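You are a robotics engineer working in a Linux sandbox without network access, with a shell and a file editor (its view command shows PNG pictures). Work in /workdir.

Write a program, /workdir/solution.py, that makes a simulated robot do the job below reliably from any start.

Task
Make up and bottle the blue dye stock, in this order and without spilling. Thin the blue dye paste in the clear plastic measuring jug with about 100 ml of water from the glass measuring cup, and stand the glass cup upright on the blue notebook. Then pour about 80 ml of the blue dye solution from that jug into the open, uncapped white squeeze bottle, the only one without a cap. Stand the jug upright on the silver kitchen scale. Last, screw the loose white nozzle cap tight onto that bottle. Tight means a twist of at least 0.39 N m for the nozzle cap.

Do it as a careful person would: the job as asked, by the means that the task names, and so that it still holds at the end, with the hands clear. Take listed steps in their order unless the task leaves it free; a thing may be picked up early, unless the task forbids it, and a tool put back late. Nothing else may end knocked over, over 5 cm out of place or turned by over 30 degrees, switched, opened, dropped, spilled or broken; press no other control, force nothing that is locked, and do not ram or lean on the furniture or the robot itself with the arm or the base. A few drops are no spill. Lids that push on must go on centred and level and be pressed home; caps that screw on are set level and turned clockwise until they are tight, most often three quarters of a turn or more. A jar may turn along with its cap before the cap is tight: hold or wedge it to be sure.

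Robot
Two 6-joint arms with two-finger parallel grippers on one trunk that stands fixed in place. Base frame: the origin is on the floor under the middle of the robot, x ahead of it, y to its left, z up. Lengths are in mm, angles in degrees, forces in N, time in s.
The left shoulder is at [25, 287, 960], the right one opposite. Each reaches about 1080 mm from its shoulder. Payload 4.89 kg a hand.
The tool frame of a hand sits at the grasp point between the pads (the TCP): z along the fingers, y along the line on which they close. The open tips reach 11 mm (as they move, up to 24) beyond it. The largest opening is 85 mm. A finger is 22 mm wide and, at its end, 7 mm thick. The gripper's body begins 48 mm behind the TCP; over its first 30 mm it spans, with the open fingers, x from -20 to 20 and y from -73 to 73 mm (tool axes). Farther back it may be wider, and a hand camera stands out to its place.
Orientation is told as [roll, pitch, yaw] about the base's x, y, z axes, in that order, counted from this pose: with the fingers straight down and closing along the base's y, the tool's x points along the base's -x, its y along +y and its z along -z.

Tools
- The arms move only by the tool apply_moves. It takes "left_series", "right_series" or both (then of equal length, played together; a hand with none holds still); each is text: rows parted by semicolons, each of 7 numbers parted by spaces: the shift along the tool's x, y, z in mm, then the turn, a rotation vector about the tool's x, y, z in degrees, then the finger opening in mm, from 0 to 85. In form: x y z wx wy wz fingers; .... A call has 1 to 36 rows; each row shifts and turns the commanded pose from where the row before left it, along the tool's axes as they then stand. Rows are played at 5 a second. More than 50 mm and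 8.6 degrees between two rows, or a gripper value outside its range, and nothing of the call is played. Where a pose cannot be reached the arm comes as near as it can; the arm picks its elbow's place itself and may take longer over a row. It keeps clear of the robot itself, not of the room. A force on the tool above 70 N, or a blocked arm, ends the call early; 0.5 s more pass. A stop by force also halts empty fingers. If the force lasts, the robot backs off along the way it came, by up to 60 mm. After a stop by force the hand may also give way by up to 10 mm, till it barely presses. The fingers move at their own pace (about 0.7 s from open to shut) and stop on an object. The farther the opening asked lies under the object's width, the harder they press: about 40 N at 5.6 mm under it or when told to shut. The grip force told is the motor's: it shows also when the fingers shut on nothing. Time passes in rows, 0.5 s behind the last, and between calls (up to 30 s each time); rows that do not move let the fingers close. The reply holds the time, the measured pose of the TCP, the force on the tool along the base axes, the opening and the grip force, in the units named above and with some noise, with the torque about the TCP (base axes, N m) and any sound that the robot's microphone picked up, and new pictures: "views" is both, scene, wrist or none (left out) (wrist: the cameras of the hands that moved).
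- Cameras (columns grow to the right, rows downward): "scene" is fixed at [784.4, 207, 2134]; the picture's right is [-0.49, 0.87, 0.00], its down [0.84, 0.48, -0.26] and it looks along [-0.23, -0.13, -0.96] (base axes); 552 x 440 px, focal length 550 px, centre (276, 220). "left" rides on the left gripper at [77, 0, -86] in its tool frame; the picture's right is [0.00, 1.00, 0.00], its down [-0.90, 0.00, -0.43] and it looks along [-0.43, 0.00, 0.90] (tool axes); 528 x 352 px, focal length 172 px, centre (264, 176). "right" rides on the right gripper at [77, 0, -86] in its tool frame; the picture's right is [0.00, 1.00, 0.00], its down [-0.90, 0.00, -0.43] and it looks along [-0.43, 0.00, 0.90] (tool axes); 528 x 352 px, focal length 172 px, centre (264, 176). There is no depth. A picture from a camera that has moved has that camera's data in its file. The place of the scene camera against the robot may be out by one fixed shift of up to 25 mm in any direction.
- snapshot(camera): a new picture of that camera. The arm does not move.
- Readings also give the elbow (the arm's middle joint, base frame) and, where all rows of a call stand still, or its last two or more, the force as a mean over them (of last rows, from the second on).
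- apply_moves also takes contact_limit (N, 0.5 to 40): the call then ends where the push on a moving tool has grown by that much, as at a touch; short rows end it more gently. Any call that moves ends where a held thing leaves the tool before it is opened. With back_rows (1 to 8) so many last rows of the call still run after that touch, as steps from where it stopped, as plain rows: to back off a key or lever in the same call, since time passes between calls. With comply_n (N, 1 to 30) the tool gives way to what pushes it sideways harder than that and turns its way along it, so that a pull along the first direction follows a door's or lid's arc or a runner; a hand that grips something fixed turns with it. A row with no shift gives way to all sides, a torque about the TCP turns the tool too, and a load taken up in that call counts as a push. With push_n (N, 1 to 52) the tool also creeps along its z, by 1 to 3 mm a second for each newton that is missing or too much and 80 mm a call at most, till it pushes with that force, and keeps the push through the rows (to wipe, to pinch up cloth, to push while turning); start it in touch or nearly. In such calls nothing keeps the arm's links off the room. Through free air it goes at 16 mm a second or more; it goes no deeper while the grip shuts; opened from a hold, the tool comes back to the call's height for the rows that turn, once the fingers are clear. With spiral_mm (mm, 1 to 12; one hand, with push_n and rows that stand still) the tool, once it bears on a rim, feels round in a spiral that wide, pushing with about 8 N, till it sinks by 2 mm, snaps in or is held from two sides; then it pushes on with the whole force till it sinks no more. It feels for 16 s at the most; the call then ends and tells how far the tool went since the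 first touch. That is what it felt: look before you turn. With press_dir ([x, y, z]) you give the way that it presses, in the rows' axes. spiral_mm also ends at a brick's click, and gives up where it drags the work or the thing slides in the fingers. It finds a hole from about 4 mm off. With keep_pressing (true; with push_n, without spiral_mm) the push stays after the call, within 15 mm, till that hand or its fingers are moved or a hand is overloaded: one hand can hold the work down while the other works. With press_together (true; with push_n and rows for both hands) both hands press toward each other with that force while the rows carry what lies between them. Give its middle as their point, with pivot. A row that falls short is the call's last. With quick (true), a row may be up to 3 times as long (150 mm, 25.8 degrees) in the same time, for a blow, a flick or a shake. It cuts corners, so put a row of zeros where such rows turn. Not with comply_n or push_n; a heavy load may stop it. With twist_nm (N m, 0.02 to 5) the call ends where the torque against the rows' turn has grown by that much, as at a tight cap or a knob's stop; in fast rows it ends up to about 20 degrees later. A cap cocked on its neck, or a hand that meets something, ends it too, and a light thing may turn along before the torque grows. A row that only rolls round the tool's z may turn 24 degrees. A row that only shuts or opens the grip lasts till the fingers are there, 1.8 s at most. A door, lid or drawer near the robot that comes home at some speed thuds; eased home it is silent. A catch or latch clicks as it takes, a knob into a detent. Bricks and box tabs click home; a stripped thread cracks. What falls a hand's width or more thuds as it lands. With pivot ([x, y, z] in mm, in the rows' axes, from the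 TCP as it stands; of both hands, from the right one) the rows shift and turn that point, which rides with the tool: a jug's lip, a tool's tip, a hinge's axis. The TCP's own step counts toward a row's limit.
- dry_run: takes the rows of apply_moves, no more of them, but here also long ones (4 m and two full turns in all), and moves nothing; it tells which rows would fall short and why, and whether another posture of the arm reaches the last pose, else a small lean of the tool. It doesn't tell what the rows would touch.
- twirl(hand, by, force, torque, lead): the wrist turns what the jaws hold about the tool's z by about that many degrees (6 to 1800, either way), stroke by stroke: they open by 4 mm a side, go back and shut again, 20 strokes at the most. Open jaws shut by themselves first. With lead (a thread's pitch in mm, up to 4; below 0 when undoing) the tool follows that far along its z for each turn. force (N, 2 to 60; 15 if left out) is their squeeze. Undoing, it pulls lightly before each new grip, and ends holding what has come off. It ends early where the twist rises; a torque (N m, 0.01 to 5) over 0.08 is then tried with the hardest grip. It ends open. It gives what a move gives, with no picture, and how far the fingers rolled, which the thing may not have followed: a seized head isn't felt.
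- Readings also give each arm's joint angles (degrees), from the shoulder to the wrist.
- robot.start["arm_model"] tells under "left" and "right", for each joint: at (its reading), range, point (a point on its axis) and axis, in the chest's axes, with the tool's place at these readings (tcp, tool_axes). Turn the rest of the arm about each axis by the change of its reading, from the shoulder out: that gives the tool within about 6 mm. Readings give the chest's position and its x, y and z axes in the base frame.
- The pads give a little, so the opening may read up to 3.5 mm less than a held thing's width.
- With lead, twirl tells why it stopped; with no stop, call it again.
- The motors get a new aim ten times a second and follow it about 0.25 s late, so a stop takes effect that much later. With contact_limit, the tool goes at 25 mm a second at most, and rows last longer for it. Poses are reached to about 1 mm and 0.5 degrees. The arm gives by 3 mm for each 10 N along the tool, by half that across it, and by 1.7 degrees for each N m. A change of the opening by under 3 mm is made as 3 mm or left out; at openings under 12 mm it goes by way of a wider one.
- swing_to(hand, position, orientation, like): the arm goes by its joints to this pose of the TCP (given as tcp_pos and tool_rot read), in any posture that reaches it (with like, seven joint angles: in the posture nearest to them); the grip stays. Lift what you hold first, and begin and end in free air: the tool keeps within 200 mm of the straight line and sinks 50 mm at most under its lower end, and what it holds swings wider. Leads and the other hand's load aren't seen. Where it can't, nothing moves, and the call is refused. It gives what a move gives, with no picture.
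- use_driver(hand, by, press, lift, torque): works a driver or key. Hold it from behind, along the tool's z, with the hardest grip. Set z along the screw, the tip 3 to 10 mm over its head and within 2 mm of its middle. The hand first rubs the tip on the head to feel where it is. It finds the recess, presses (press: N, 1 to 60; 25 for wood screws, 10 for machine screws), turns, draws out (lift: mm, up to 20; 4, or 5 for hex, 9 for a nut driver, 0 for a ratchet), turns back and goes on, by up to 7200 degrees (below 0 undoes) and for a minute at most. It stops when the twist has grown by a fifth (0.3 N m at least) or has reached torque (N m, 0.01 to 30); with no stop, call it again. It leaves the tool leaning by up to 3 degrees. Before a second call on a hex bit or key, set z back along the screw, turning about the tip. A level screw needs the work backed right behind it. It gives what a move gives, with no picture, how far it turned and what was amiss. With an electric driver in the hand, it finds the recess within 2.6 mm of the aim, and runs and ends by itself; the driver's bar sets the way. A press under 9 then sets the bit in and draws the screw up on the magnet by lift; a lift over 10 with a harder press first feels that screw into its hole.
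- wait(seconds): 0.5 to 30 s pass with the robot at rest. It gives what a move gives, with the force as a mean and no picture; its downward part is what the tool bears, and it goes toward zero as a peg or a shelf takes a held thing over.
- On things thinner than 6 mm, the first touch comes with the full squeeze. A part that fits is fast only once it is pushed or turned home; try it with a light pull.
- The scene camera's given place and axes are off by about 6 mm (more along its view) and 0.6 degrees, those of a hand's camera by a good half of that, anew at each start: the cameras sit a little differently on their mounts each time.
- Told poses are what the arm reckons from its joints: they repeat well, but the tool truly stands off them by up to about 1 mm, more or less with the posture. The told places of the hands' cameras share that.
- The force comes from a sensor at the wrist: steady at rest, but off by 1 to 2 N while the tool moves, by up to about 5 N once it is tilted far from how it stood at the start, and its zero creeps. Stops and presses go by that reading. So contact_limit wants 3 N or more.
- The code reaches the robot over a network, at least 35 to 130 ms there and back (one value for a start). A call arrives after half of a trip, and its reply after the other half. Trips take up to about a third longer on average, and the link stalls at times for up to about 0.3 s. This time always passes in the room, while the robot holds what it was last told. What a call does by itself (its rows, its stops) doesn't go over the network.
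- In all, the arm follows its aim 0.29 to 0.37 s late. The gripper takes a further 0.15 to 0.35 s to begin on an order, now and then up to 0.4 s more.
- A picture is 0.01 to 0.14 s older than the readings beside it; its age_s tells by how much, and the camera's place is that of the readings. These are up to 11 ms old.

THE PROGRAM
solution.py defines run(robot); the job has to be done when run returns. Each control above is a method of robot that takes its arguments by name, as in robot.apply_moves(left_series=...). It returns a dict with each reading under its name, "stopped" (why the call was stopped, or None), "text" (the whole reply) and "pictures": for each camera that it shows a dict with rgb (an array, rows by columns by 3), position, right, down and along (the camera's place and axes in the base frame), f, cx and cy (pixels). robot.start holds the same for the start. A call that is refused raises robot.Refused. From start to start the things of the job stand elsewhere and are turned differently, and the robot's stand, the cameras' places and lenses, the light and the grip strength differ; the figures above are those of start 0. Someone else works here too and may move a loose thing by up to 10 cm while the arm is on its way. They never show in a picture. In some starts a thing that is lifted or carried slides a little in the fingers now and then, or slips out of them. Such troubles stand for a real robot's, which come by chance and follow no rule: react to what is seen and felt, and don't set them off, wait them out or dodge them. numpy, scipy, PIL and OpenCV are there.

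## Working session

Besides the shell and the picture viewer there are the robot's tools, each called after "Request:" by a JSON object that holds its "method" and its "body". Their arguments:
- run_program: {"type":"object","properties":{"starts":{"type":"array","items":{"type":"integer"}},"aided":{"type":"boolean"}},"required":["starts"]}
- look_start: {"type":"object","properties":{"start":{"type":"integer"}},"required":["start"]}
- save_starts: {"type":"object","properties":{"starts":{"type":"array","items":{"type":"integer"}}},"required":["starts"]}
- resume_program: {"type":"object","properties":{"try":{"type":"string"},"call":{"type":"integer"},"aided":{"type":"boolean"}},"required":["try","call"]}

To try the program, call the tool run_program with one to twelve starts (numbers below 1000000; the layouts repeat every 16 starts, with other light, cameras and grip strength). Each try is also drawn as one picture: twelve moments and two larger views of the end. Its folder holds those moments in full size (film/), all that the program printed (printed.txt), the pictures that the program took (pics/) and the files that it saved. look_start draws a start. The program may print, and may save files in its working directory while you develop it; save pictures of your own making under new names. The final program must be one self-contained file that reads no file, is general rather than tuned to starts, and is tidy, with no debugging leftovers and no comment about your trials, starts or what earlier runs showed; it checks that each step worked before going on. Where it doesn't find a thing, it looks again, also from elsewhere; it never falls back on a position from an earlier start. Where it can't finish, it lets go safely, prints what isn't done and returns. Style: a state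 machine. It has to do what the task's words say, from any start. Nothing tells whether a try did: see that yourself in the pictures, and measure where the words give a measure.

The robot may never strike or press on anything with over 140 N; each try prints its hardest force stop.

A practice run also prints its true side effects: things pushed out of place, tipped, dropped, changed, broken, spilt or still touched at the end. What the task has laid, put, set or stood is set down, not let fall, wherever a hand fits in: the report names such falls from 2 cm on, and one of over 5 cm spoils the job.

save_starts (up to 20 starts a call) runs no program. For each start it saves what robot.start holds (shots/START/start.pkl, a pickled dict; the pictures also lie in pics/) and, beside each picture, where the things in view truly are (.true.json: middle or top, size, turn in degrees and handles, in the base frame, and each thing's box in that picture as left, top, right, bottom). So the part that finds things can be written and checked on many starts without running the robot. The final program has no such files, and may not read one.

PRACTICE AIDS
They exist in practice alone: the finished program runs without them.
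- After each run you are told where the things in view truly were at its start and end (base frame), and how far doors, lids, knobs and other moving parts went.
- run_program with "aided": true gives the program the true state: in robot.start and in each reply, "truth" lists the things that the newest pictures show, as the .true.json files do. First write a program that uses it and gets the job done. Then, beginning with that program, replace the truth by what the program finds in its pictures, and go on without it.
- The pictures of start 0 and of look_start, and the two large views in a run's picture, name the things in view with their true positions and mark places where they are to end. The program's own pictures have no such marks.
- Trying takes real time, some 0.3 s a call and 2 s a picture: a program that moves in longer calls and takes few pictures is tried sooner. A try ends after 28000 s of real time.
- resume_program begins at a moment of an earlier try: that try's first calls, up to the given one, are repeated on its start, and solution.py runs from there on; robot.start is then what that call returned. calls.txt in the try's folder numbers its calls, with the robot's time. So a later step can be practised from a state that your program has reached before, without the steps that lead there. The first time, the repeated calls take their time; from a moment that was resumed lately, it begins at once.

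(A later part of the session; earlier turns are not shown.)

```bash
cd /workdir && sed -n 900,1250p solution.py
```

```text
        self.things = {}        # the poses of the things of the job that are found and not in a hand
        self.origins = {}       # where each thing was picked up
        self.capped = []        # the poses of the other bottles
        self.doubts = {}        # for a thing, the last pose that a second look did not bear out
        self.mirages = []       # names and poses of things that were not found on a closer look

    def call(self, method, **arguments):
        try:
            reply = getattr(self.robot, method)(**arguments)
        except self.robot.Refused as refusal:
            raise Trouble(f"{method} was refused: {refusal}") from None
        self.readings.update(reply)
        return reply

    def holder(self, name):
        return next((arm for arm in self.arms.values() if arm.load and arm.load.name == name), None)

    def top_of(self, name):
        return place(self.things[name], (0, 0, TOPS[name]))

    def posts(self, ignore=()):
        groups = [POSTS[name](pose) for name, pose in self.things.items() if name not in ignore]
        return sum(groups + [bottle_posts(pose, CAPPED_HEIGHT) for pose in self.capped], [])

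    def obstacles(self, ignore=()):
        """The known things, and wide posts for whatever may stand behind and beside those of the job."""
        known = [pose[:2, 3] for pose in (*self.things.values(), *self.origins.values())]
        if not known:
            return self.posts(ignore)
        right, (back, left) = np.min(known, 0)[1] - 110, np.max(known, 0) + 110
        back, top = max(back, min((pose[0, 3] for pose in self.capped), default=0)), COUNTER + TALL
        beside = [post((back - 100, y), 200, top) for y in (max(left, 560) + 200, min(right, -560) - 200)]
        return self.posts(ignore) + [post((back + 3000, 0), 3000, top)] + beside

    # -- seeing

    def picture(self, arm):
        """A new picture of a hand's camera.  The first ones with open fingers tell how the camera sits."""
        picture = Picture(self.call("snapshot", camera=arm.hand)["pictures"][arm.hand])
        views = self.finger_views[arm.hand]
        if arm.opening > 84 and len(views) < 8:
            views.append(picture)
            self.mounts[arm.hand] = true_mount(views)
        picture.pose = arm.pose @ self.mounts[arm.hand]
        return picture

    def view(self, arm, depth):
        """A new picture in which the parts of the robot up to a depth are blanked out."""
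        picture = self.picture(arm)
        spheres = np.vstack([each.spheres(load=each.load and each.load._replace(spheres=SCREENS[each.load.name]))
                             for each in self.arms.values()])
        picture.hide(spheres[norm(spheres[:, :3] - picture.eye, axis=1) < depth])
        return picture

    def overview(self, arm, views):
        """Pictures of the counter from high above it."""
        side, shots = 1 if arm.hand == "left" else -1, []
        for x, y, z, yaw, lean in views:
            arm.travel([standing(x, side * y, side * yaw, z) @ turn("y", lean) @ DOWN], floor=COUNTER + TALL - 20)
            shots.append((self.view(arm, 300), arm.pose))
        arm.park()
        for picture, tool in shots:
            picture.pose = tool @ self.mounts[arm.hand]
        return [picture for picture, _ in shots]

    def search(self, name, pictures, spots, belief=None):
        """The pose at which pictures show a thing standing near one of some spots, or None."""
        spots[:, 2] = COUNTER
        for rest in set(RESTS) & set(self.things) - {name}:
            spots[(np.abs(place(inv(self.things[rest]), spots)[:, :2]) < RESTS[rest]).all(1), 2] += TOPS[rest]
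        if name not in RESTS:
            spots = spots[gap_to_posts(spots[:, None], 10, self.posts((name, "cap"))) > 0]
        found = sightings(pictures, LOOKS[name], spots, 4 if belief is None else 2, belief)
        found = [(score - 0.15 * sum(kind == name and apart(pose, mirage) < 30 for kind, mirage in self.mirages), pose)
                 for score, pose in found if score > LOOKS[name].least]
        return max(found, key=lambda sighting: sighting[0])[1] if found else None

    def survey(self, views):
        """Look over the counter for the things that are not found yet, and for those to keep clear of."""
        pictures = [picture for arm in self.arms.values() for picture in self.overview(arm, views)]
        self.capped += [pose for pose in capped_bottles(pictures)
                        if all(apart(pose, other) > 25 for other in self.capped)]
        for name in [name for name in TOPS if name not in self.things]:
            pose = self.search(name, pictures, grid(*WORK_AREA, LOOKS[name].step + 2))
            if pose is not None:
                self.things[name] = pose

    def spot(self, name, arm, reach=130.0):
        """The pose at which a hand's camera sees a thing near where it is believed to be, or None."""
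        belief, depth = self.things[name], norm(place(arm.pose, CAMERA) - self.top_of(name)) + 40
        return self.search(name, [self.view(arm, depth)], grid(belief[:3, 3], (reach, reach), LOOKS[name].step), belief)

    def confirm(self, name, arm, tolerance, turned=180):
        """Check that a thing is still where it was, within a distance and an angle, and correct its place
        across the line of sight.  A place that has been doubted once and found again is not doubted anew."""
        belief, pose = self.things[name], self.spot(name, arm)
        if pose is not None:
            across = np.cross(UP, belief[:3, 3] - place(arm.pose, CAMERA))
            aside = (pose - belief)[:3, 3] @ across * across / (across @ across + 1e-6)
            twist = abs(wrap(yaw_of(pose) - yaw_of(belief)))
            if max(norm(aside), apart(pose, belief) / 3) < tolerance and twist <= turned:
                self.things[name] = shift(*aside) @ belief
                return
        if name not in self.doubts or apart(belief, self.doubts[name]) > 5:
            self.doubts[name], self.things[name] = belief, belief if pose is None else pose
            raise Trouble(f"the {name} is not where it was seen")

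    def inspect(self, name, arm):
        """Find out exactly where a thing stands, from close above it; where it does not show, look from higher up."""
        close, far = (130, 165, 200, 240, 290), (280, 240, 200)
        distances = close
        for _ in range(5):
            poses, costs = viewpoints(self.top_of(name), [(0, 90)], distances)
            costs += arm.strain(poses, floor=COUNTER + CAPPED_HEIGHT - 60) + arm.effort(poses)
            arm.travel(cheapest(poses, costs, f"look at the {name}")[:8])
            belief, pose = self.things[name], self.spot(name, arm, 130 if distances is close else 200)
            if pose is None and distances is far:
                break
            if pose is None:
                arm.misses.append(arm.pose)
                distances = far
                continue
            self.things[name] = pose
            if distances is close and apart(pose, belief) < 20:
                return pose
            distances = close
        self.mirages.append((name, self.things.pop(name)))
        raise Trouble(f"the {name} is not found")

    def scout(self, name, arm):
        """Carry the load upright to where the hand's camera sees a thing past it, and check that it is there."""
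        centre, picture = self.top_of(name), self.view(arm, 250)
        poses = np.concatenate([spots_on(centre + reach * heading(angle) + height * UP, arm.load)
                                for angle in range(0, 360, 45) for reach, height in ((90, 140), (160, 90), (230, 150))])
        outline = place(self.things[name], np.vstack([curve.points for curve in LOOKS[name].curves]))
        hidden = np.isnan(picture.values("bright", np.array([place(arm.pose @ inv(pose), outline) for pose in poses])))
        costs = 200 * hidden.mean(1) + norm(poses[:, :3, 3] - centre, axis=1) / 10
        arm.travel(cheapest(poses, costs + arm.strain(poses) + arm.effort(poses), f"look at the {name}")[:8])
        self.confirm(name, arm, 10)

    def regauge(self, arm):
        """See how the load lies in the hand now; returns whether it was recognised."""
        grasp, score = slipped(self.picture(arm), arm.load.name, arm.pose, arm.load.grasp)
        arm.load = arm.load._replace(grasp=grasp)
        return score > 0.2

    def check_hold(self, arm):
        """Make sure that the load is still safe between the fingers."""
        if not self.regauge(arm) or norm(step_between(arm.gripped, arm.load.grasp)[:3]) > SLIDE:
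            raise BadHold(f"the {arm.load.name} has slid in the {arm.hand} hand")


# ---------------------------------------------------------------- ways to hold things

def grasp_along(point, yaw, dip, roll=0.0):
    """The tool at a point, its fingers along a heading and dipped; with no roll, the camera is below."""
    return shift(*point) @ turn("z", yaw) @ turn("y", 90 + dip) @ turn("z", roll)


def cap_grasp(yaw, lean):
    """Fingers around the cap's skirt, their tips just clear of what the cap stands on."""
    height = fingertip(2 * CAP_RADIUS) * math.cos(math.radians(lean)) + 11 * math.sin(math.radians(abs(lean))) + 1.5
    return standing(0, 0, yaw, CAP_SKIRT / 2) @ turn("y", lean) @ shift(0, 0, height - CAP_SKIRT / 2) @ DOWN


def bar_grasp(reach, lean):
    """Fingers on the top bar of the jug's handle, so near its wall that the jug cannot swing."""
    return standing(-reach, 0, 180, 100) @ turn("y", lean) @ DOWN


def strap_grasp(side, dip, height):
    """Fingers from the side on both faces of the upright part of the jug's handle."""
    return shift(-88, 0, height) @ turn("y", 2.8) @ grasp_along((0, 0, 0), side, dip, 180) @ shift(0, 0, -14)


# For each thing its loads, each with a cost.  The cup is held by its wall, deep in the hand.
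LOADS = {
    "cup": [(abs(skew) * 0.8, Load("cup", CUP_SPHERES, standing(0, 0, side + skew, 54.5) @ DOWN, 78.5, 85))
            for skew in range(-48, 49, 12) for side in (0, 180)],
    "jug": [(3 * abs(lean - 8), Load("jug", JUG_SPHERES, bar_grasp(reach, lean), 22.5, 50))
            for reach, lean in ((67, 8), (68, 0), (70, 16))]
    + [(15 + abs(dip - 25), Load("jug", JUG_SPHERES, strap_grasp(side, dip, height), 6.0, 22))
       for dip, height in ((12, 76), (25, 76), (38, 68)) for side in (90, -90)],
    "cap": [(3 * abs(lean), Load("cap", CAP_SPHERES, cap_grasp(yaw, lean), 2 * CAP_RADIUS, 58))
            for lean in (0, 8, -8, 15, -15, 22, -22) for yaw in range(0, 360, 15)],
}
UPRIGHT_CAP = LOADS["cap"][0][1]
APPROACH = {"cup": 58.0, "jug": 45.0, "cap": 45.0}      # the fingers come in on a thing from so far back


# ---------------------------------------------------------------- pouring

@dataclass
class Pour:
    """One pouring step, and the account of how much has run over."""
    source: str
    vessel: Vessel
    target: str
    volume: float
    mouth: float        # the height of the lip's path, in the target's frame
    back: float         # how far the lip stays before the middle of the target's mouth
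    edge: float         # the radius of that mouth
    tilts: tuple        # from a tilt at which nothing runs yet to one that empties the vessel
    content: Callable   # reads the volume in the target from a picture
    sight: tuple        # from where to watch: the height looked at, dips and distances
    base: float         # what the target holds at first
    stock: float        # about what the source holds at first,
    doubt: float        # and by how much that may be off
    poured: float = 0.0
    left: float = 0.0   # in the source, as far as its tilt tells
    outset: tuple = ()  # as the vessel begins to tilt: the target's reading and the volume poured
    readings: tuple = ()    # since then: pairs of the volume seen to have run, and the tilt

    def pose(self, target, angle, tilt):
        """The vessel as it pours along a heading, its lip as low as the near edge of the mouth allows."""
        vessel = self.vessel
        lean = min(math.radians(tilt) + math.atan2(vessel.lip - vessel.foot, vessel.height), math.pi / 2)
        lip = place(target, (0, 0, self.mouth + (self.edge - self.back) / math.tan(lean))) - self.back * heading(angle)
        return shift(*lip) @ turn("z", angle) @ turn("y", tilt) @ shift(-vessel.lip, 0, -vessel.lip_height)

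    def stages(self, target, angle):
        """The vessel as it waits above the mouth, and then at ever larger tilts."""
        return np.array([raised(self.pose(target, angle, self.tilts[0] - 3), 20)]
                        + [self.pose(target, angle, tilt) for tilt in self.tilts])

    def yield_at(self, tilt):
        """ml for each degree of tilt."""
        return max(1.5, (holds(self.vessel, tilt - 1) - holds(self.vessel, tilt + 3)) / 4)

    def next_tilt(self, tilt):
        """A tilt that lets a part of the missing volume run out."""
        drain = max(holds(self.vessel, tilt) - self.left - 20, 0) + np.clip(0.7 * (self.volume - self.poured), 3, 22)
        return min(tilt + min(drain / self.yield_at(tilt), 8), self.tilts[-1])

    def begin(self, seen):
        """Open the account with a reading of the target from the present point of view."""
        expected = self.base + self.poured
        self.outset = seen if abs(seen - expected) < 18 else expected, self.poured
        self.left, self.readings = self.stock - self.poured, ()

    def account(self, seen, tilt):
        """Enter a reading of the target, and tell whether it agrees with the others.  The vessel's shape
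        gives what it keeps at each tilt; what it held is fitted to the readings.  The later ones count
        more; a single odd one does not count, but repeated ones overrule all else."""
        zero, poured = self.outset
        if seen > 0 or self.poured < 10:
            self.readings += ((seen - zero, tilt),)
        odds = np.linspace(-2.5, 2.5, 301)
        stocks, cost = self.stock - poured + self.doubt * odds, 1.4 * odds ** 2 / (odds ** 2 + 0.8)
        for age, (gain, then) in enumerate(reversed(self.readings)):
            miss = (np.maximum(0, stocks - holds(self.vessel, then)) - gain) ** 2
            cost += 0.65 ** age * miss / (miss + 100)
        gain = max(0.0, stocks[cost.argmin()] - holds(self.vessel, tilt))
        self.poured, self.left = poured + gain, stocks[cost.argmin()] - gain
        return abs(seen - zero - gain) < 7


# ---------------------------------------------------------------- the job

Step = namedtuple("Step", "words thing state pour rest")


class Job:
    """The state machine.  Each state does one step, checks it, and returns the next state."""

    def __init__(self, robot):
        self.cell = Cell(robot)
        self.things, self.arms = self.cell.things, list(self.cell.arms.values())
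        self.water = Pour("cup", CUP, "jug", WATER_ML, mouth=JUG.height + 15, back=25, edge=JUG.lip + 4,
                          tilts=(22, 42, 62, 82), content=jug_content, sight=(45, (40, 33, 57), (220, 270, 320)),
                          base=PASTE_ML, stock=160, doubt=70)
        self.dye = Pour("jug", JUG, "bottle", DYE_ML, mouth=BOTTLE_HEIGHT + 6, back=6, edge=NECK_RADIUS,
                        tilts=(48, 58, 68, 77), content=bottle_content, sight=(95, (15, 25, 35), (230, 280, 330)),
                        base=0, stock=PASTE_ML + WATER_ML, doubt=50)
        self.steps = [
            Step("thin the paste with water", "cup", self.pour, self.water, "notebook"),
            Step("stand the glass cup on the notebook", "cup", self.stand, None, "notebook"),
            Step("pour the dye into the bottle", "jug", self.pour, self.dye, "scale"),
            Step("stand the jug on the scale", "jug", self.stand, None, "scale"),
            Step("screw the cap tight onto the bottle", "cap", self.seat_cap, None, "bottle")]
        self.failures = Counter()       # by the number of steps that were left
        self.overviews = itertools.cycle(OVERVIEWS)
        self.turner = None              # while the cap is on the bottle: the arm that has set it there
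        self.turned = 0.0               # and how far it has turned it

    def run(self):
        state = self.choose
        while state:
            try:
                state = state()
            except Trouble as trouble:
                print(f"{state.__name__}: {trouble}")
                arm, aim = self.cell.last_aim
                arm.misses.append(aim)
                self.failures[len(self.steps)] += 1
                failures = self.failures[len(self.steps)]
                if failures >= 12:
                    state = self.give_up
                else:
                    state = self.start_over if isinstance(trouble, BadHold) or failures % 3 == 0 else self.recover

    # -- weighing the options

    def pour_costs(self, arm, load, pour):
        """Headings, and for each the cost of pouring that way."""
        angles, target = np.arange(-180, 180, 10), self.things[pour.target]
        poses = np.concatenate([pour.stages(target, angle) for angle in angles]) @ load.grasp
        costs = arm.strain(poses, load=load, ignore=(load.name, pour.target), avoid=NOTHING)
        gaps = gap_to_posts(*arm.body(poses, load=load), POSTS[pour.target](target))
        costs += np.where(gaps > 3, 8 * np.maximum(0, 16 - gaps), np.inf)
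        joints = np.nan_to_num(posture(arm.hand, poses)[0]).reshape(len(angles), -1, 6)
        smooth = np.abs(np.diff(joints, axis=1)).max((1, 2)) < 60
        return angles, np.where(smooth, costs.reshape(len(angles), -1).max(1), np.inf)

    def spot_costs(self, arm, load, centre, rest):
        """Tool poses that set a load down on a point, and the cost of each."""
        spots = spots_on(centre, load)
        room = dict(load=load, opening=load.opening, ignore=(load.name, rest), floor=COUNTER - 15, avoid=NOTHING)
        ways = (spots, raised(spots, 45), spots @ shift(0, 0, -70))
        return spots, np.max([arm.strain(way, **room) for way in ways], axis=0)

    def load_cost(self, arm, load, step):
        """The cost of taking a thing in a certain way and doing with it what is left to do."""
        grasp = self.things[load.name] @ load.grasp
        way = np.array([grasp, grasp @ shift(0, 0, -APPROACH[load.name]), raised(grasp, CLUTTER)])
        cost = arm.strain(way, opening=load.opening, ignore=(load.name,), floor=COUNTER - 25, avoid=NOTHING).max()
        if not np.isfinite(cost):
            return cost
        cost += arm.effort(way[:1])[0] / 2
        resting = self.spot_costs(arm, load, self.cell.top_of(step.rest), step.rest)[1].min()
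        if step.pour:   # a hand that can pour but does not reach the resting place leaves that to the other
            return cost + self.pour_costs(arm, load, step.pour)[1].min() + min(resting, 120)
        return cost + resting

    def can_turn(self, arm, bottle):
        """Whether an arm reaches far enough to stand upright over a bottle's cap."""
        poses = spots_on(place(bottle, (0, 0, BOTTLE_HEIGHT)), UPRIGHT_CAP)
        return (slack(posture(arm.hand, poses)[0]) > 3).any()

    # -- handling

    def take(self, arm, load):
        """Move in on a thing, grip it and lift it clear of the low things around it."""
        name, back = load.name, shift(0, 0, -APPROACH[load.name])
        if arm.order != load.opening:
            arm.grip(load.opening)
        arm.travel([self.things[name] @ load.grasp @ back], floor=COUNTER + 10)
        self.cell.confirm(name, arm, 5, turned=12)
        goal = self.things[name] @ load.grasp
        if arm.gaps(line(arm.pose, goal), ignore=(name,), floor=COUNTER - 25).min() < 1:
            raise Trouble(f"no room for the fingers at the {name}")
```

```bash
cd /workdir && sed -n 1250,1581p solution.py
```

```text
            raise Trouble(f"no room for the fingers at the {name}")
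        arm.settle(goal @ back)
        arm.spread = load.opening
        if arm.move(goal, GENTLE, touch=4):
            raise Trouble(f"the fingers met something on the way to the {name}")
        arm.grip(0)
        if abs(arm.opening - load.width) > 4:
            raise Trouble(f"the fingers did not close on the {name}")
        arm.load, arm.gripped = load._replace(width=arm.opening), load.grasp
        self.cell.origins[name] = self.things.pop(name)
        arm.move(raised(goal, CLUTTER + 5), GENTLE)
        self.cell.check_hold(arm)

    def carry(self, arm, centre, rest):
        """Bring the load upright above a point, turned as it suits the arm."""
        self.cell.regauge(arm)
        spots, costs = self.spot_costs(arm, arm.load, centre, rest)
        spots = cheapest(spots, costs + arm.effort(spots), f"set the {arm.load.name} down")
        arm.travel([raised(spot, CLUTTER + 5) for spot in spots[:10]])

    def set_down(self, arm, centre):
        """Lower the load on a point until it stands, and let go."""
        name, yaw = arm.load.name, yaw_of(arm.held_pose)
        for height in (35, 12):
            arm.move(raised(shift(*centre) @ turn("z", yaw) @ arm.load.grasp, height), GENTLE, touch=5)
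            self.cell.regauge(arm)
        goal = shift(*centre) @ turn("z", yaw) @ arm.load.grasp
        if not (arm.move(raised(goal, 8), (3, 1.5), touch=4) or arm.move(raised(goal, -10), (2, 1), touch=4)):
            arm.move(raised(goal, CLUTTER), GENTLE)
            raise Trouble(f"the {name} does not come to stand")
        arm.let_go()
        self.things[name] = standing(*self.things[name][:2, 3], yaw, centre[2])

    def put_back(self, arm):
        centre = self.cell.origins[arm.load.name][:3, 3]
        self.carry(arm, centre, None)
        self.set_down(arm, centre)

    def tilt_back(self, arm, pour):
        """Turn a pouring vessel about its lip until nothing runs, and lift it off the mouth."""
        lip = shift(pour.vessel.lip, 0, pour.vessel.lip_height)
        about, angle = arm.held_pose @ lip, tilt_of(arm.held_pose) - pour.tilts[0]
        if angle > 0:
            arm.follow(np.array([raised(about @ turn("y", -angle * t), 22 * t) @ inv(lip) @ arm.load.grasp
                                 for t in np.linspace(0, 1, 8)[1:]]), (10, 3.5))
            arm.move(raised(arm.pose, 15), CARRY)

    def take_post(self, watcher, pour, angle, stages):
        """Bring the free hand's camera to where it sees the target from the side of the pour, out of
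        the way of the arm that pours."""
        height, dips, distances = pour.sight
        target, worker = place(self.things[pour.target], (0, 0, height)), watcher.other
        swept = worker.spheres(stages)
        offs = list(itertools.product((90, -90, 70, -70, 110, -110, 50, -50, 130, -130, 25, -25), range(len(dips))))
        poses, costs = viewpoints(target, [(angle + 180 + off, dips[k]) for off, k in offs], distances,
                                  leans=(10, 20), rolls=range(0, 360, 45))
        costs += np.repeat([abs(abs(off) - 90) / 2 + 10 * k for off, k in offs], len(poses) // len(offs))
        eyes = poses[:, :3, :3] @ CAMERA + poses[:, :3, 3]
        to_middle, to_foot = (end + np.linspace(0.2, 1, 14)[:, None] * (eyes - end)[:, None]
                              for end in (target, target - (height - 10) * UP))
        costs[gap_to_posts(to_foot, 20.0, self.cell.obstacles((pour.target, "cap"))) < 0] += 60
        costs[gap_to_spheres(to_middle, 10.0, swept) < 0] += 100
        costs += watcher.strain(poses, avoid=np.vstack([swept, worker.spheres()])) + watcher.effort(poses)
        watcher.travel(pose for pose in cheapest(poses, costs, f"watch the {pour.target}")[:20]
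                       if worker.plan(stages[0], avoid=watcher.spheres(pose[None])) is not None)

    def hold_bottle(self, arm):
        """Grip the bottle from the side, below its shoulder."""
        if arm.spread:
            return
        grips, costs = [], []
        for yaw, dip, height in itertools.product(range(-180, 180, 10), (35, 25, 45), (85, 70, 100)):
            grips.append(grasp_along(place(self.things["bottle"], (0, 0, height)), yaw, dip))
            costs.append(abs(dip - 35) / 2 + abs(height - 85) / 3)
        grips, back = np.array(grips), shift(0, 0, -80)
        turning = arm.other.spheres(spots_on(self.cell.top_of("bottle"), UPRIGHT_CAP)[::2])
        room = dict(ignore=("bottle", "cap"), floor=COUNTER + 20, avoid=np.vstack([turning, arm.other.spheres()]))
        costs += np.maximum(arm.strain(grips, **room), arm.strain(grips @ back, **room)) + arm.effort(grips)
        grip = arm.travel([grip @ back for grip in cheapest(grips, costs, "hold the bottle")[:20]],
                          floor=COUNTER + 20) @ inv(back)
        self.cell.confirm("bottle", arm, 6)
        grip[:2, 3] = self.things["bottle"][:2, 3]
        arm.settle(grip @ back)
        arm.spread = 85
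        if arm.move(grip, GENTLE, touch=4):
            raise Trouble("the fingers met something on the way to the bottle")
        arm.grip(2 * BOTTLE_RADIUS - 9)
        if abs(arm.opening - 2 * BOTTLE_RADIUS) > 5:
            raise Trouble("the fingers did not close on the bottle")

    def twist_cap(self, by):
        """Give the cap on the held bottle one stroke; returns why it ended early, if it did."""
        arm, around = self.turner, shift(*self.cell.top_of("bottle")) @ raised(UPRIGHT_CAP.grasp, -CAP_SUNK)
        arm.grip(UPRIGHT_CAP.opening)
        if not arm.spread:
            poses = np.array([raised(around, CAP_HEIGHT) @ turn("z", angle) for angle in range(0, 360, 30)])
            arm.travel(cheapest(poses, arm.strain(poses) + arm.effort(poses), "reach the cap"))
            arm.spread = arm.order
        arm.settle(around @ turn("z", step_between(around, arm.pose)[5]))
        arm.roll_to(by / 2)
        reply = self.cell.call("twirl", hand=arm.hand, by=by, force=15, torque=CAP_TORQUE,
                               lead=math.copysign(CAP_PITCH, by))
        self.turned += reply.get("fingers rolled", 0)
        return reply["stopped"] or ""

    def free_hands(self):
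        """Take the hands that hold nothing out of the way, the higher one first."""
        idle = sorted((arm for arm in self.arms if not arm.load), key=lambda arm: -arm.pose[2, 3])
        for arm in idle:
            if arm.spread:
                arm.let_go()
        for arm in idle:
            arm.park()

    def empty_hands(self):
        """Put what is held back where it came from."""
        for arm in self.arms:
            if arm.load:
                self.put_back(arm)
                self.free_hands()

    def missing(self):
        """The things that the steps ahead need and that are not found."""
        needed = {name for step in self.steps for name in (step.thing, step.rest)}
        return [name for name in TOPS if name in needed and name not in self.things and not self.cell.holder(name)]

    # -- states

    def choose(self):
        if not self.steps:
            return self.finish
        if self.turner:
            return self.tighten_cap
        if self.missing():
            return self.survey
        return self.steps[0].state if self.cell.holder(self.steps[0].thing) else self.fetch

    def survey(self):
        """Look over the counter with empty hands, each time from other places."""
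        self.empty_hands()
        self.cell.survey(next(self.overviews))
        if self.missing():
            raise Trouble(f"not found: {', '.join(self.missing())}")
        return self.choose

    def fetch(self):
        """Pick up the thing that the next step needs, in the way that suits what is to come."""
        step = self.steps[0]
        near, far = self.arms if self.things[step.thing][1, 3] > 0 else self.arms[::-1]
        far.park()
        self.cell.inspect(step.thing, near)
        options = [(arm, load) for arm in (near, far) for _, load in LOADS[step.thing]]
        costs = [extra + cost + self.load_cost(arm, load, step)
                 for arm, extra in ((near, 0), (far, 30)) for cost, load in LOADS[step.thing]]
        arm, load = cheapest(options, costs, f"take the {step.thing}")[0]
        arm.other.park()
        self.take(arm, load)
        return self.choose

    def pour(self):
        """Tilt the vessel over its target step by step, while the other hand's camera reads the level."""
        cell, pour = self.cell, self.steps[0].pour
        arm = cell.holder(pour.source)
        watcher, tilt = arm.other, pour.tilts[0]
        target = cell.inspect(pour.target, watcher)

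        def at(tilt):
            return pour.pose(target, angle, tilt) @ arm.load.grasp

        angles, costs = self.pour_costs(arm, arm.load, pour)
        costs += arm.effort(np.array([pour.pose(target, angle, tilt) @ arm.load.grasp for angle in angles])) / 2
        for angle in cheapest(angles, costs, f"pour into the {pour.target}", BadHold)[:8]:
            stages = pour.stages(target, angle) @ arm.load.grasp
            if arm.plan(stages[0], avoid=NOTHING) is not None:
                break
        else:
            raise Trouble(f"no clear way to the {pour.target}")
        self.take_post(watcher, pour, angle, stages)
        cell.confirm(pour.target, watcher, 8)
        excess = pour.content(cell.picture(watcher), self.things[pour.target]) - pour.base - pour.poured
        if excess > 18 and self.failures[len(self.steps)] < 2:
            raise Trouble(f"something blue is in the way of reading the level in the {pour.target}")
        cell.check_hold(arm)
        arm.travel(stages[:1])
        cell.check_hold(arm)
        cell.confirm(pour.target, watcher, 5)
        watched, self.things[pour.target] = self.things[pour.target], target
        pour.begin(pour.content(cell.picture(watcher), watched))
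        arm.move(at(tilt), GENTLE)
        for _ in range(30):
            cell.check_hold(arm)
            before = min(tilt, tilt_of(arm.held_pose) + 0.5)
            tilt = pour.next_tilt(before)
            speed = 4, min(1, 3 / pour.yield_at(tilt))
            arm.follow(np.array([at(t) for t in np.linspace(before, tilt, 4)[1:]]), speed)
            for _ in range(3):
                cell.call("wait", seconds=1.5)
                if pour.account(pour.content(cell.picture(watcher), watched), tilt):
                    break
            if pour.poured > pour.volume - 2.5 or tilt == pour.tilts[-1]:
                break
        self.tilt_back(arm, pour)
        if pour.poured < 0.88 * pour.volume:
            raise BadHold(f"only {pour.poured:.0f} ml have run into the {pour.target}")
        if pour.poured > 1.15 * pour.volume:
            print(f"{pour.poured:.0f} ml went into the {pour.target} instead of {pour.volume:.0f} ml")
        self.dye.stock = PASTE_ML + self.water.poured
        self.steps.pop(0)
        watcher.park()
        return self.choose

    def stand(self):
        """Stand the held vessel in the middle of its resting place."""
        cell, step = self.cell, self.steps[0]
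        arm = cell.holder(step.thing)
        if not np.isfinite(self.spot_costs(arm, arm.load, self.cell.top_of(step.rest), step.rest)[1]).any():
            self.put_back(arm)
            return self.choose
        cell.regauge(arm)
        cell.scout(step.rest, arm)
        self.carry(arm, cell.top_of(step.rest), step.rest)
        self.set_down(arm, cell.top_of(step.rest))
        if apart(cell.inspect(step.thing, arm), self.things[step.rest]) > 45:
            raise Trouble(f"the {step.thing} does not stand in the middle of the {step.rest}")
        self.steps.pop(0)
        return self.choose

    def seat_cap(self):
        """With the bottle held by the other hand, lower the cap level on its neck."""
        cell = self.cell
        arm = cell.holder("cap")
        for _ in range(2):      # the bottle is looked at again once it is held, as the grip may shift it
            cell.inspect("bottle", arm)
            self.carry(arm, cell.top_of("bottle") - 20 * UP, "bottle")
            self.hold_bottle(arm.other)
        mouth = shift(*cell.top_of("bottle")) @ turn("z", yaw_of(arm.held_pose))
        for height in (20, 6):
            cell.regauge(arm)
            arm.move(raised(mouth, height) @ arm.load.grasp, GENTLE)
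        cell.regauge(arm)
        arm.settle(raised(mouth, 6) @ arm.load.grasp, 0.3)
        seated = arm.move(raised(mouth, -12) @ arm.load.grasp, (1, 1), touch=4)
        cell.regauge(arm)
        if seated and arm.held_pose[2, 3] > mouth[2, 3] - 3:      # it bears on the rim: feel for the neck
            height = arm.pose[2, 3]
            arm.play(np.zeros((3, 6)), push_n=8, spiral_mm=6, press_dir=list(-arm.pose[2, :3]))
            seated = arm.pose[2, 3] < height - 3 or arm.held_pose[2, 3] < mouth[2, 3] - 3
        if not seated:
            arm.move(raised(arm.pose, 40), GENTLE)
            raise Trouble("the cap does not go over the neck")
        self.things["cap"], arm.load = arm.held_pose, None
        self.turner, self.turned = arm, 0.0
        return self.tighten_cap

    def tighten_cap(self):
        """Turn the cap clockwise until the twist rises early in a stroke.  A cocked cap binds too soon."""
        if not self.can_turn(self.turner, self.things["bottle"]):
            return self.bring_in_reach
        self.hold_bottle(self.turner.other)
        for _ in range(9):
            before = self.turned
            if "rose to the torque" in self.twist_cap(140) and self.turned < before + 30:
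                if self.turned < 270:
                    break
                self.steps.pop(0)
                return self.choose
        return self.take_cap_off

    def bring_in_reach(self):
        """Leave the turning to the nearer arm; the other one draws the bottle toward it as far as needed."""
        self.free_hands()
        self.turner = self.arms[int(self.things["bottle"][1, 3] < 0)]
        holder, toward = self.turner.other, heading(150 if self.turner.hand == "left" else -150)
        self.hold_bottle(holder)
        draws = [shift(*distance * toward) for distance in range(0, 150, 5)]
        hover = raised(self.things["bottle"], CAP_HEIGHT)
        draw = next((draw for draw in draws if self.can_turn(self.turner, draw @ hover)), draws[0])
        grip = holder.pose
        holder.follow(np.array([raised(grip, 4), draw @ raised(grip, 4), draw @ grip]), GENTLE)
        self.things.update({name: draw @ self.things[name] for name in ("bottle", "cap")})
        if not self.can_turn(self.turner, self.things["bottle"]):
            raise Trouble("the bottle is out of reach")
        return self.tighten_cap

    def take_cap_off(self):
        """Undo a cap that does not run on the thread and lift it off, to set it on anew."""
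        arm = self.turner
        free = any("come off" in self.twist_cap(-140) for _ in range(5))
        arm.grip(0)
        held = abs(arm.opening - UPRIGHT_CAP.width) < 2.5
        if held and not free:
            raise Trouble("the cap is stuck before it is tight")
        self.turner = None
        del self.things["cap"]
        if not held:
            raise Trouble("the cap is not on the bottle")
        arm.load, arm.gripped = UPRIGHT_CAP, UPRIGHT_CAP.grasp
        arm.move(raised(arm.pose, 40), GENTLE)
        raise Trouble("the cap did not run on the thread")

    def finish(self):
        self.free_hands()
        print("done")

    def recover(self):
        """Get into a safe state from which the step can be tried again."""
        pour = self.steps[0].pour if self.steps else None
        arm = pour and self.cell.holder(pour.source)
        if arm:
            self.tilt_back(arm, pour)
        self.free_hands()
        if arm:
            self.carry(arm, self.cell.origins[pour.source][:3, 3], None)
        return self.choose

    def start_over(self):
        """Recover, and put back what is held to take it anew."""
        self.recover()
        self.empty_hands()
        return self.choose

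    def give_up(self):
        """Put down what is held, withdraw, and tell what is not done."""
        try:
            self.start_over()
        except Trouble as trouble:
            print(f"withdrawing: {trouble}")
        print("not done:", "; ".join(step.words for step in self.steps) or "clearing the hands")


def run(robot):
    Job(robot).run()
```

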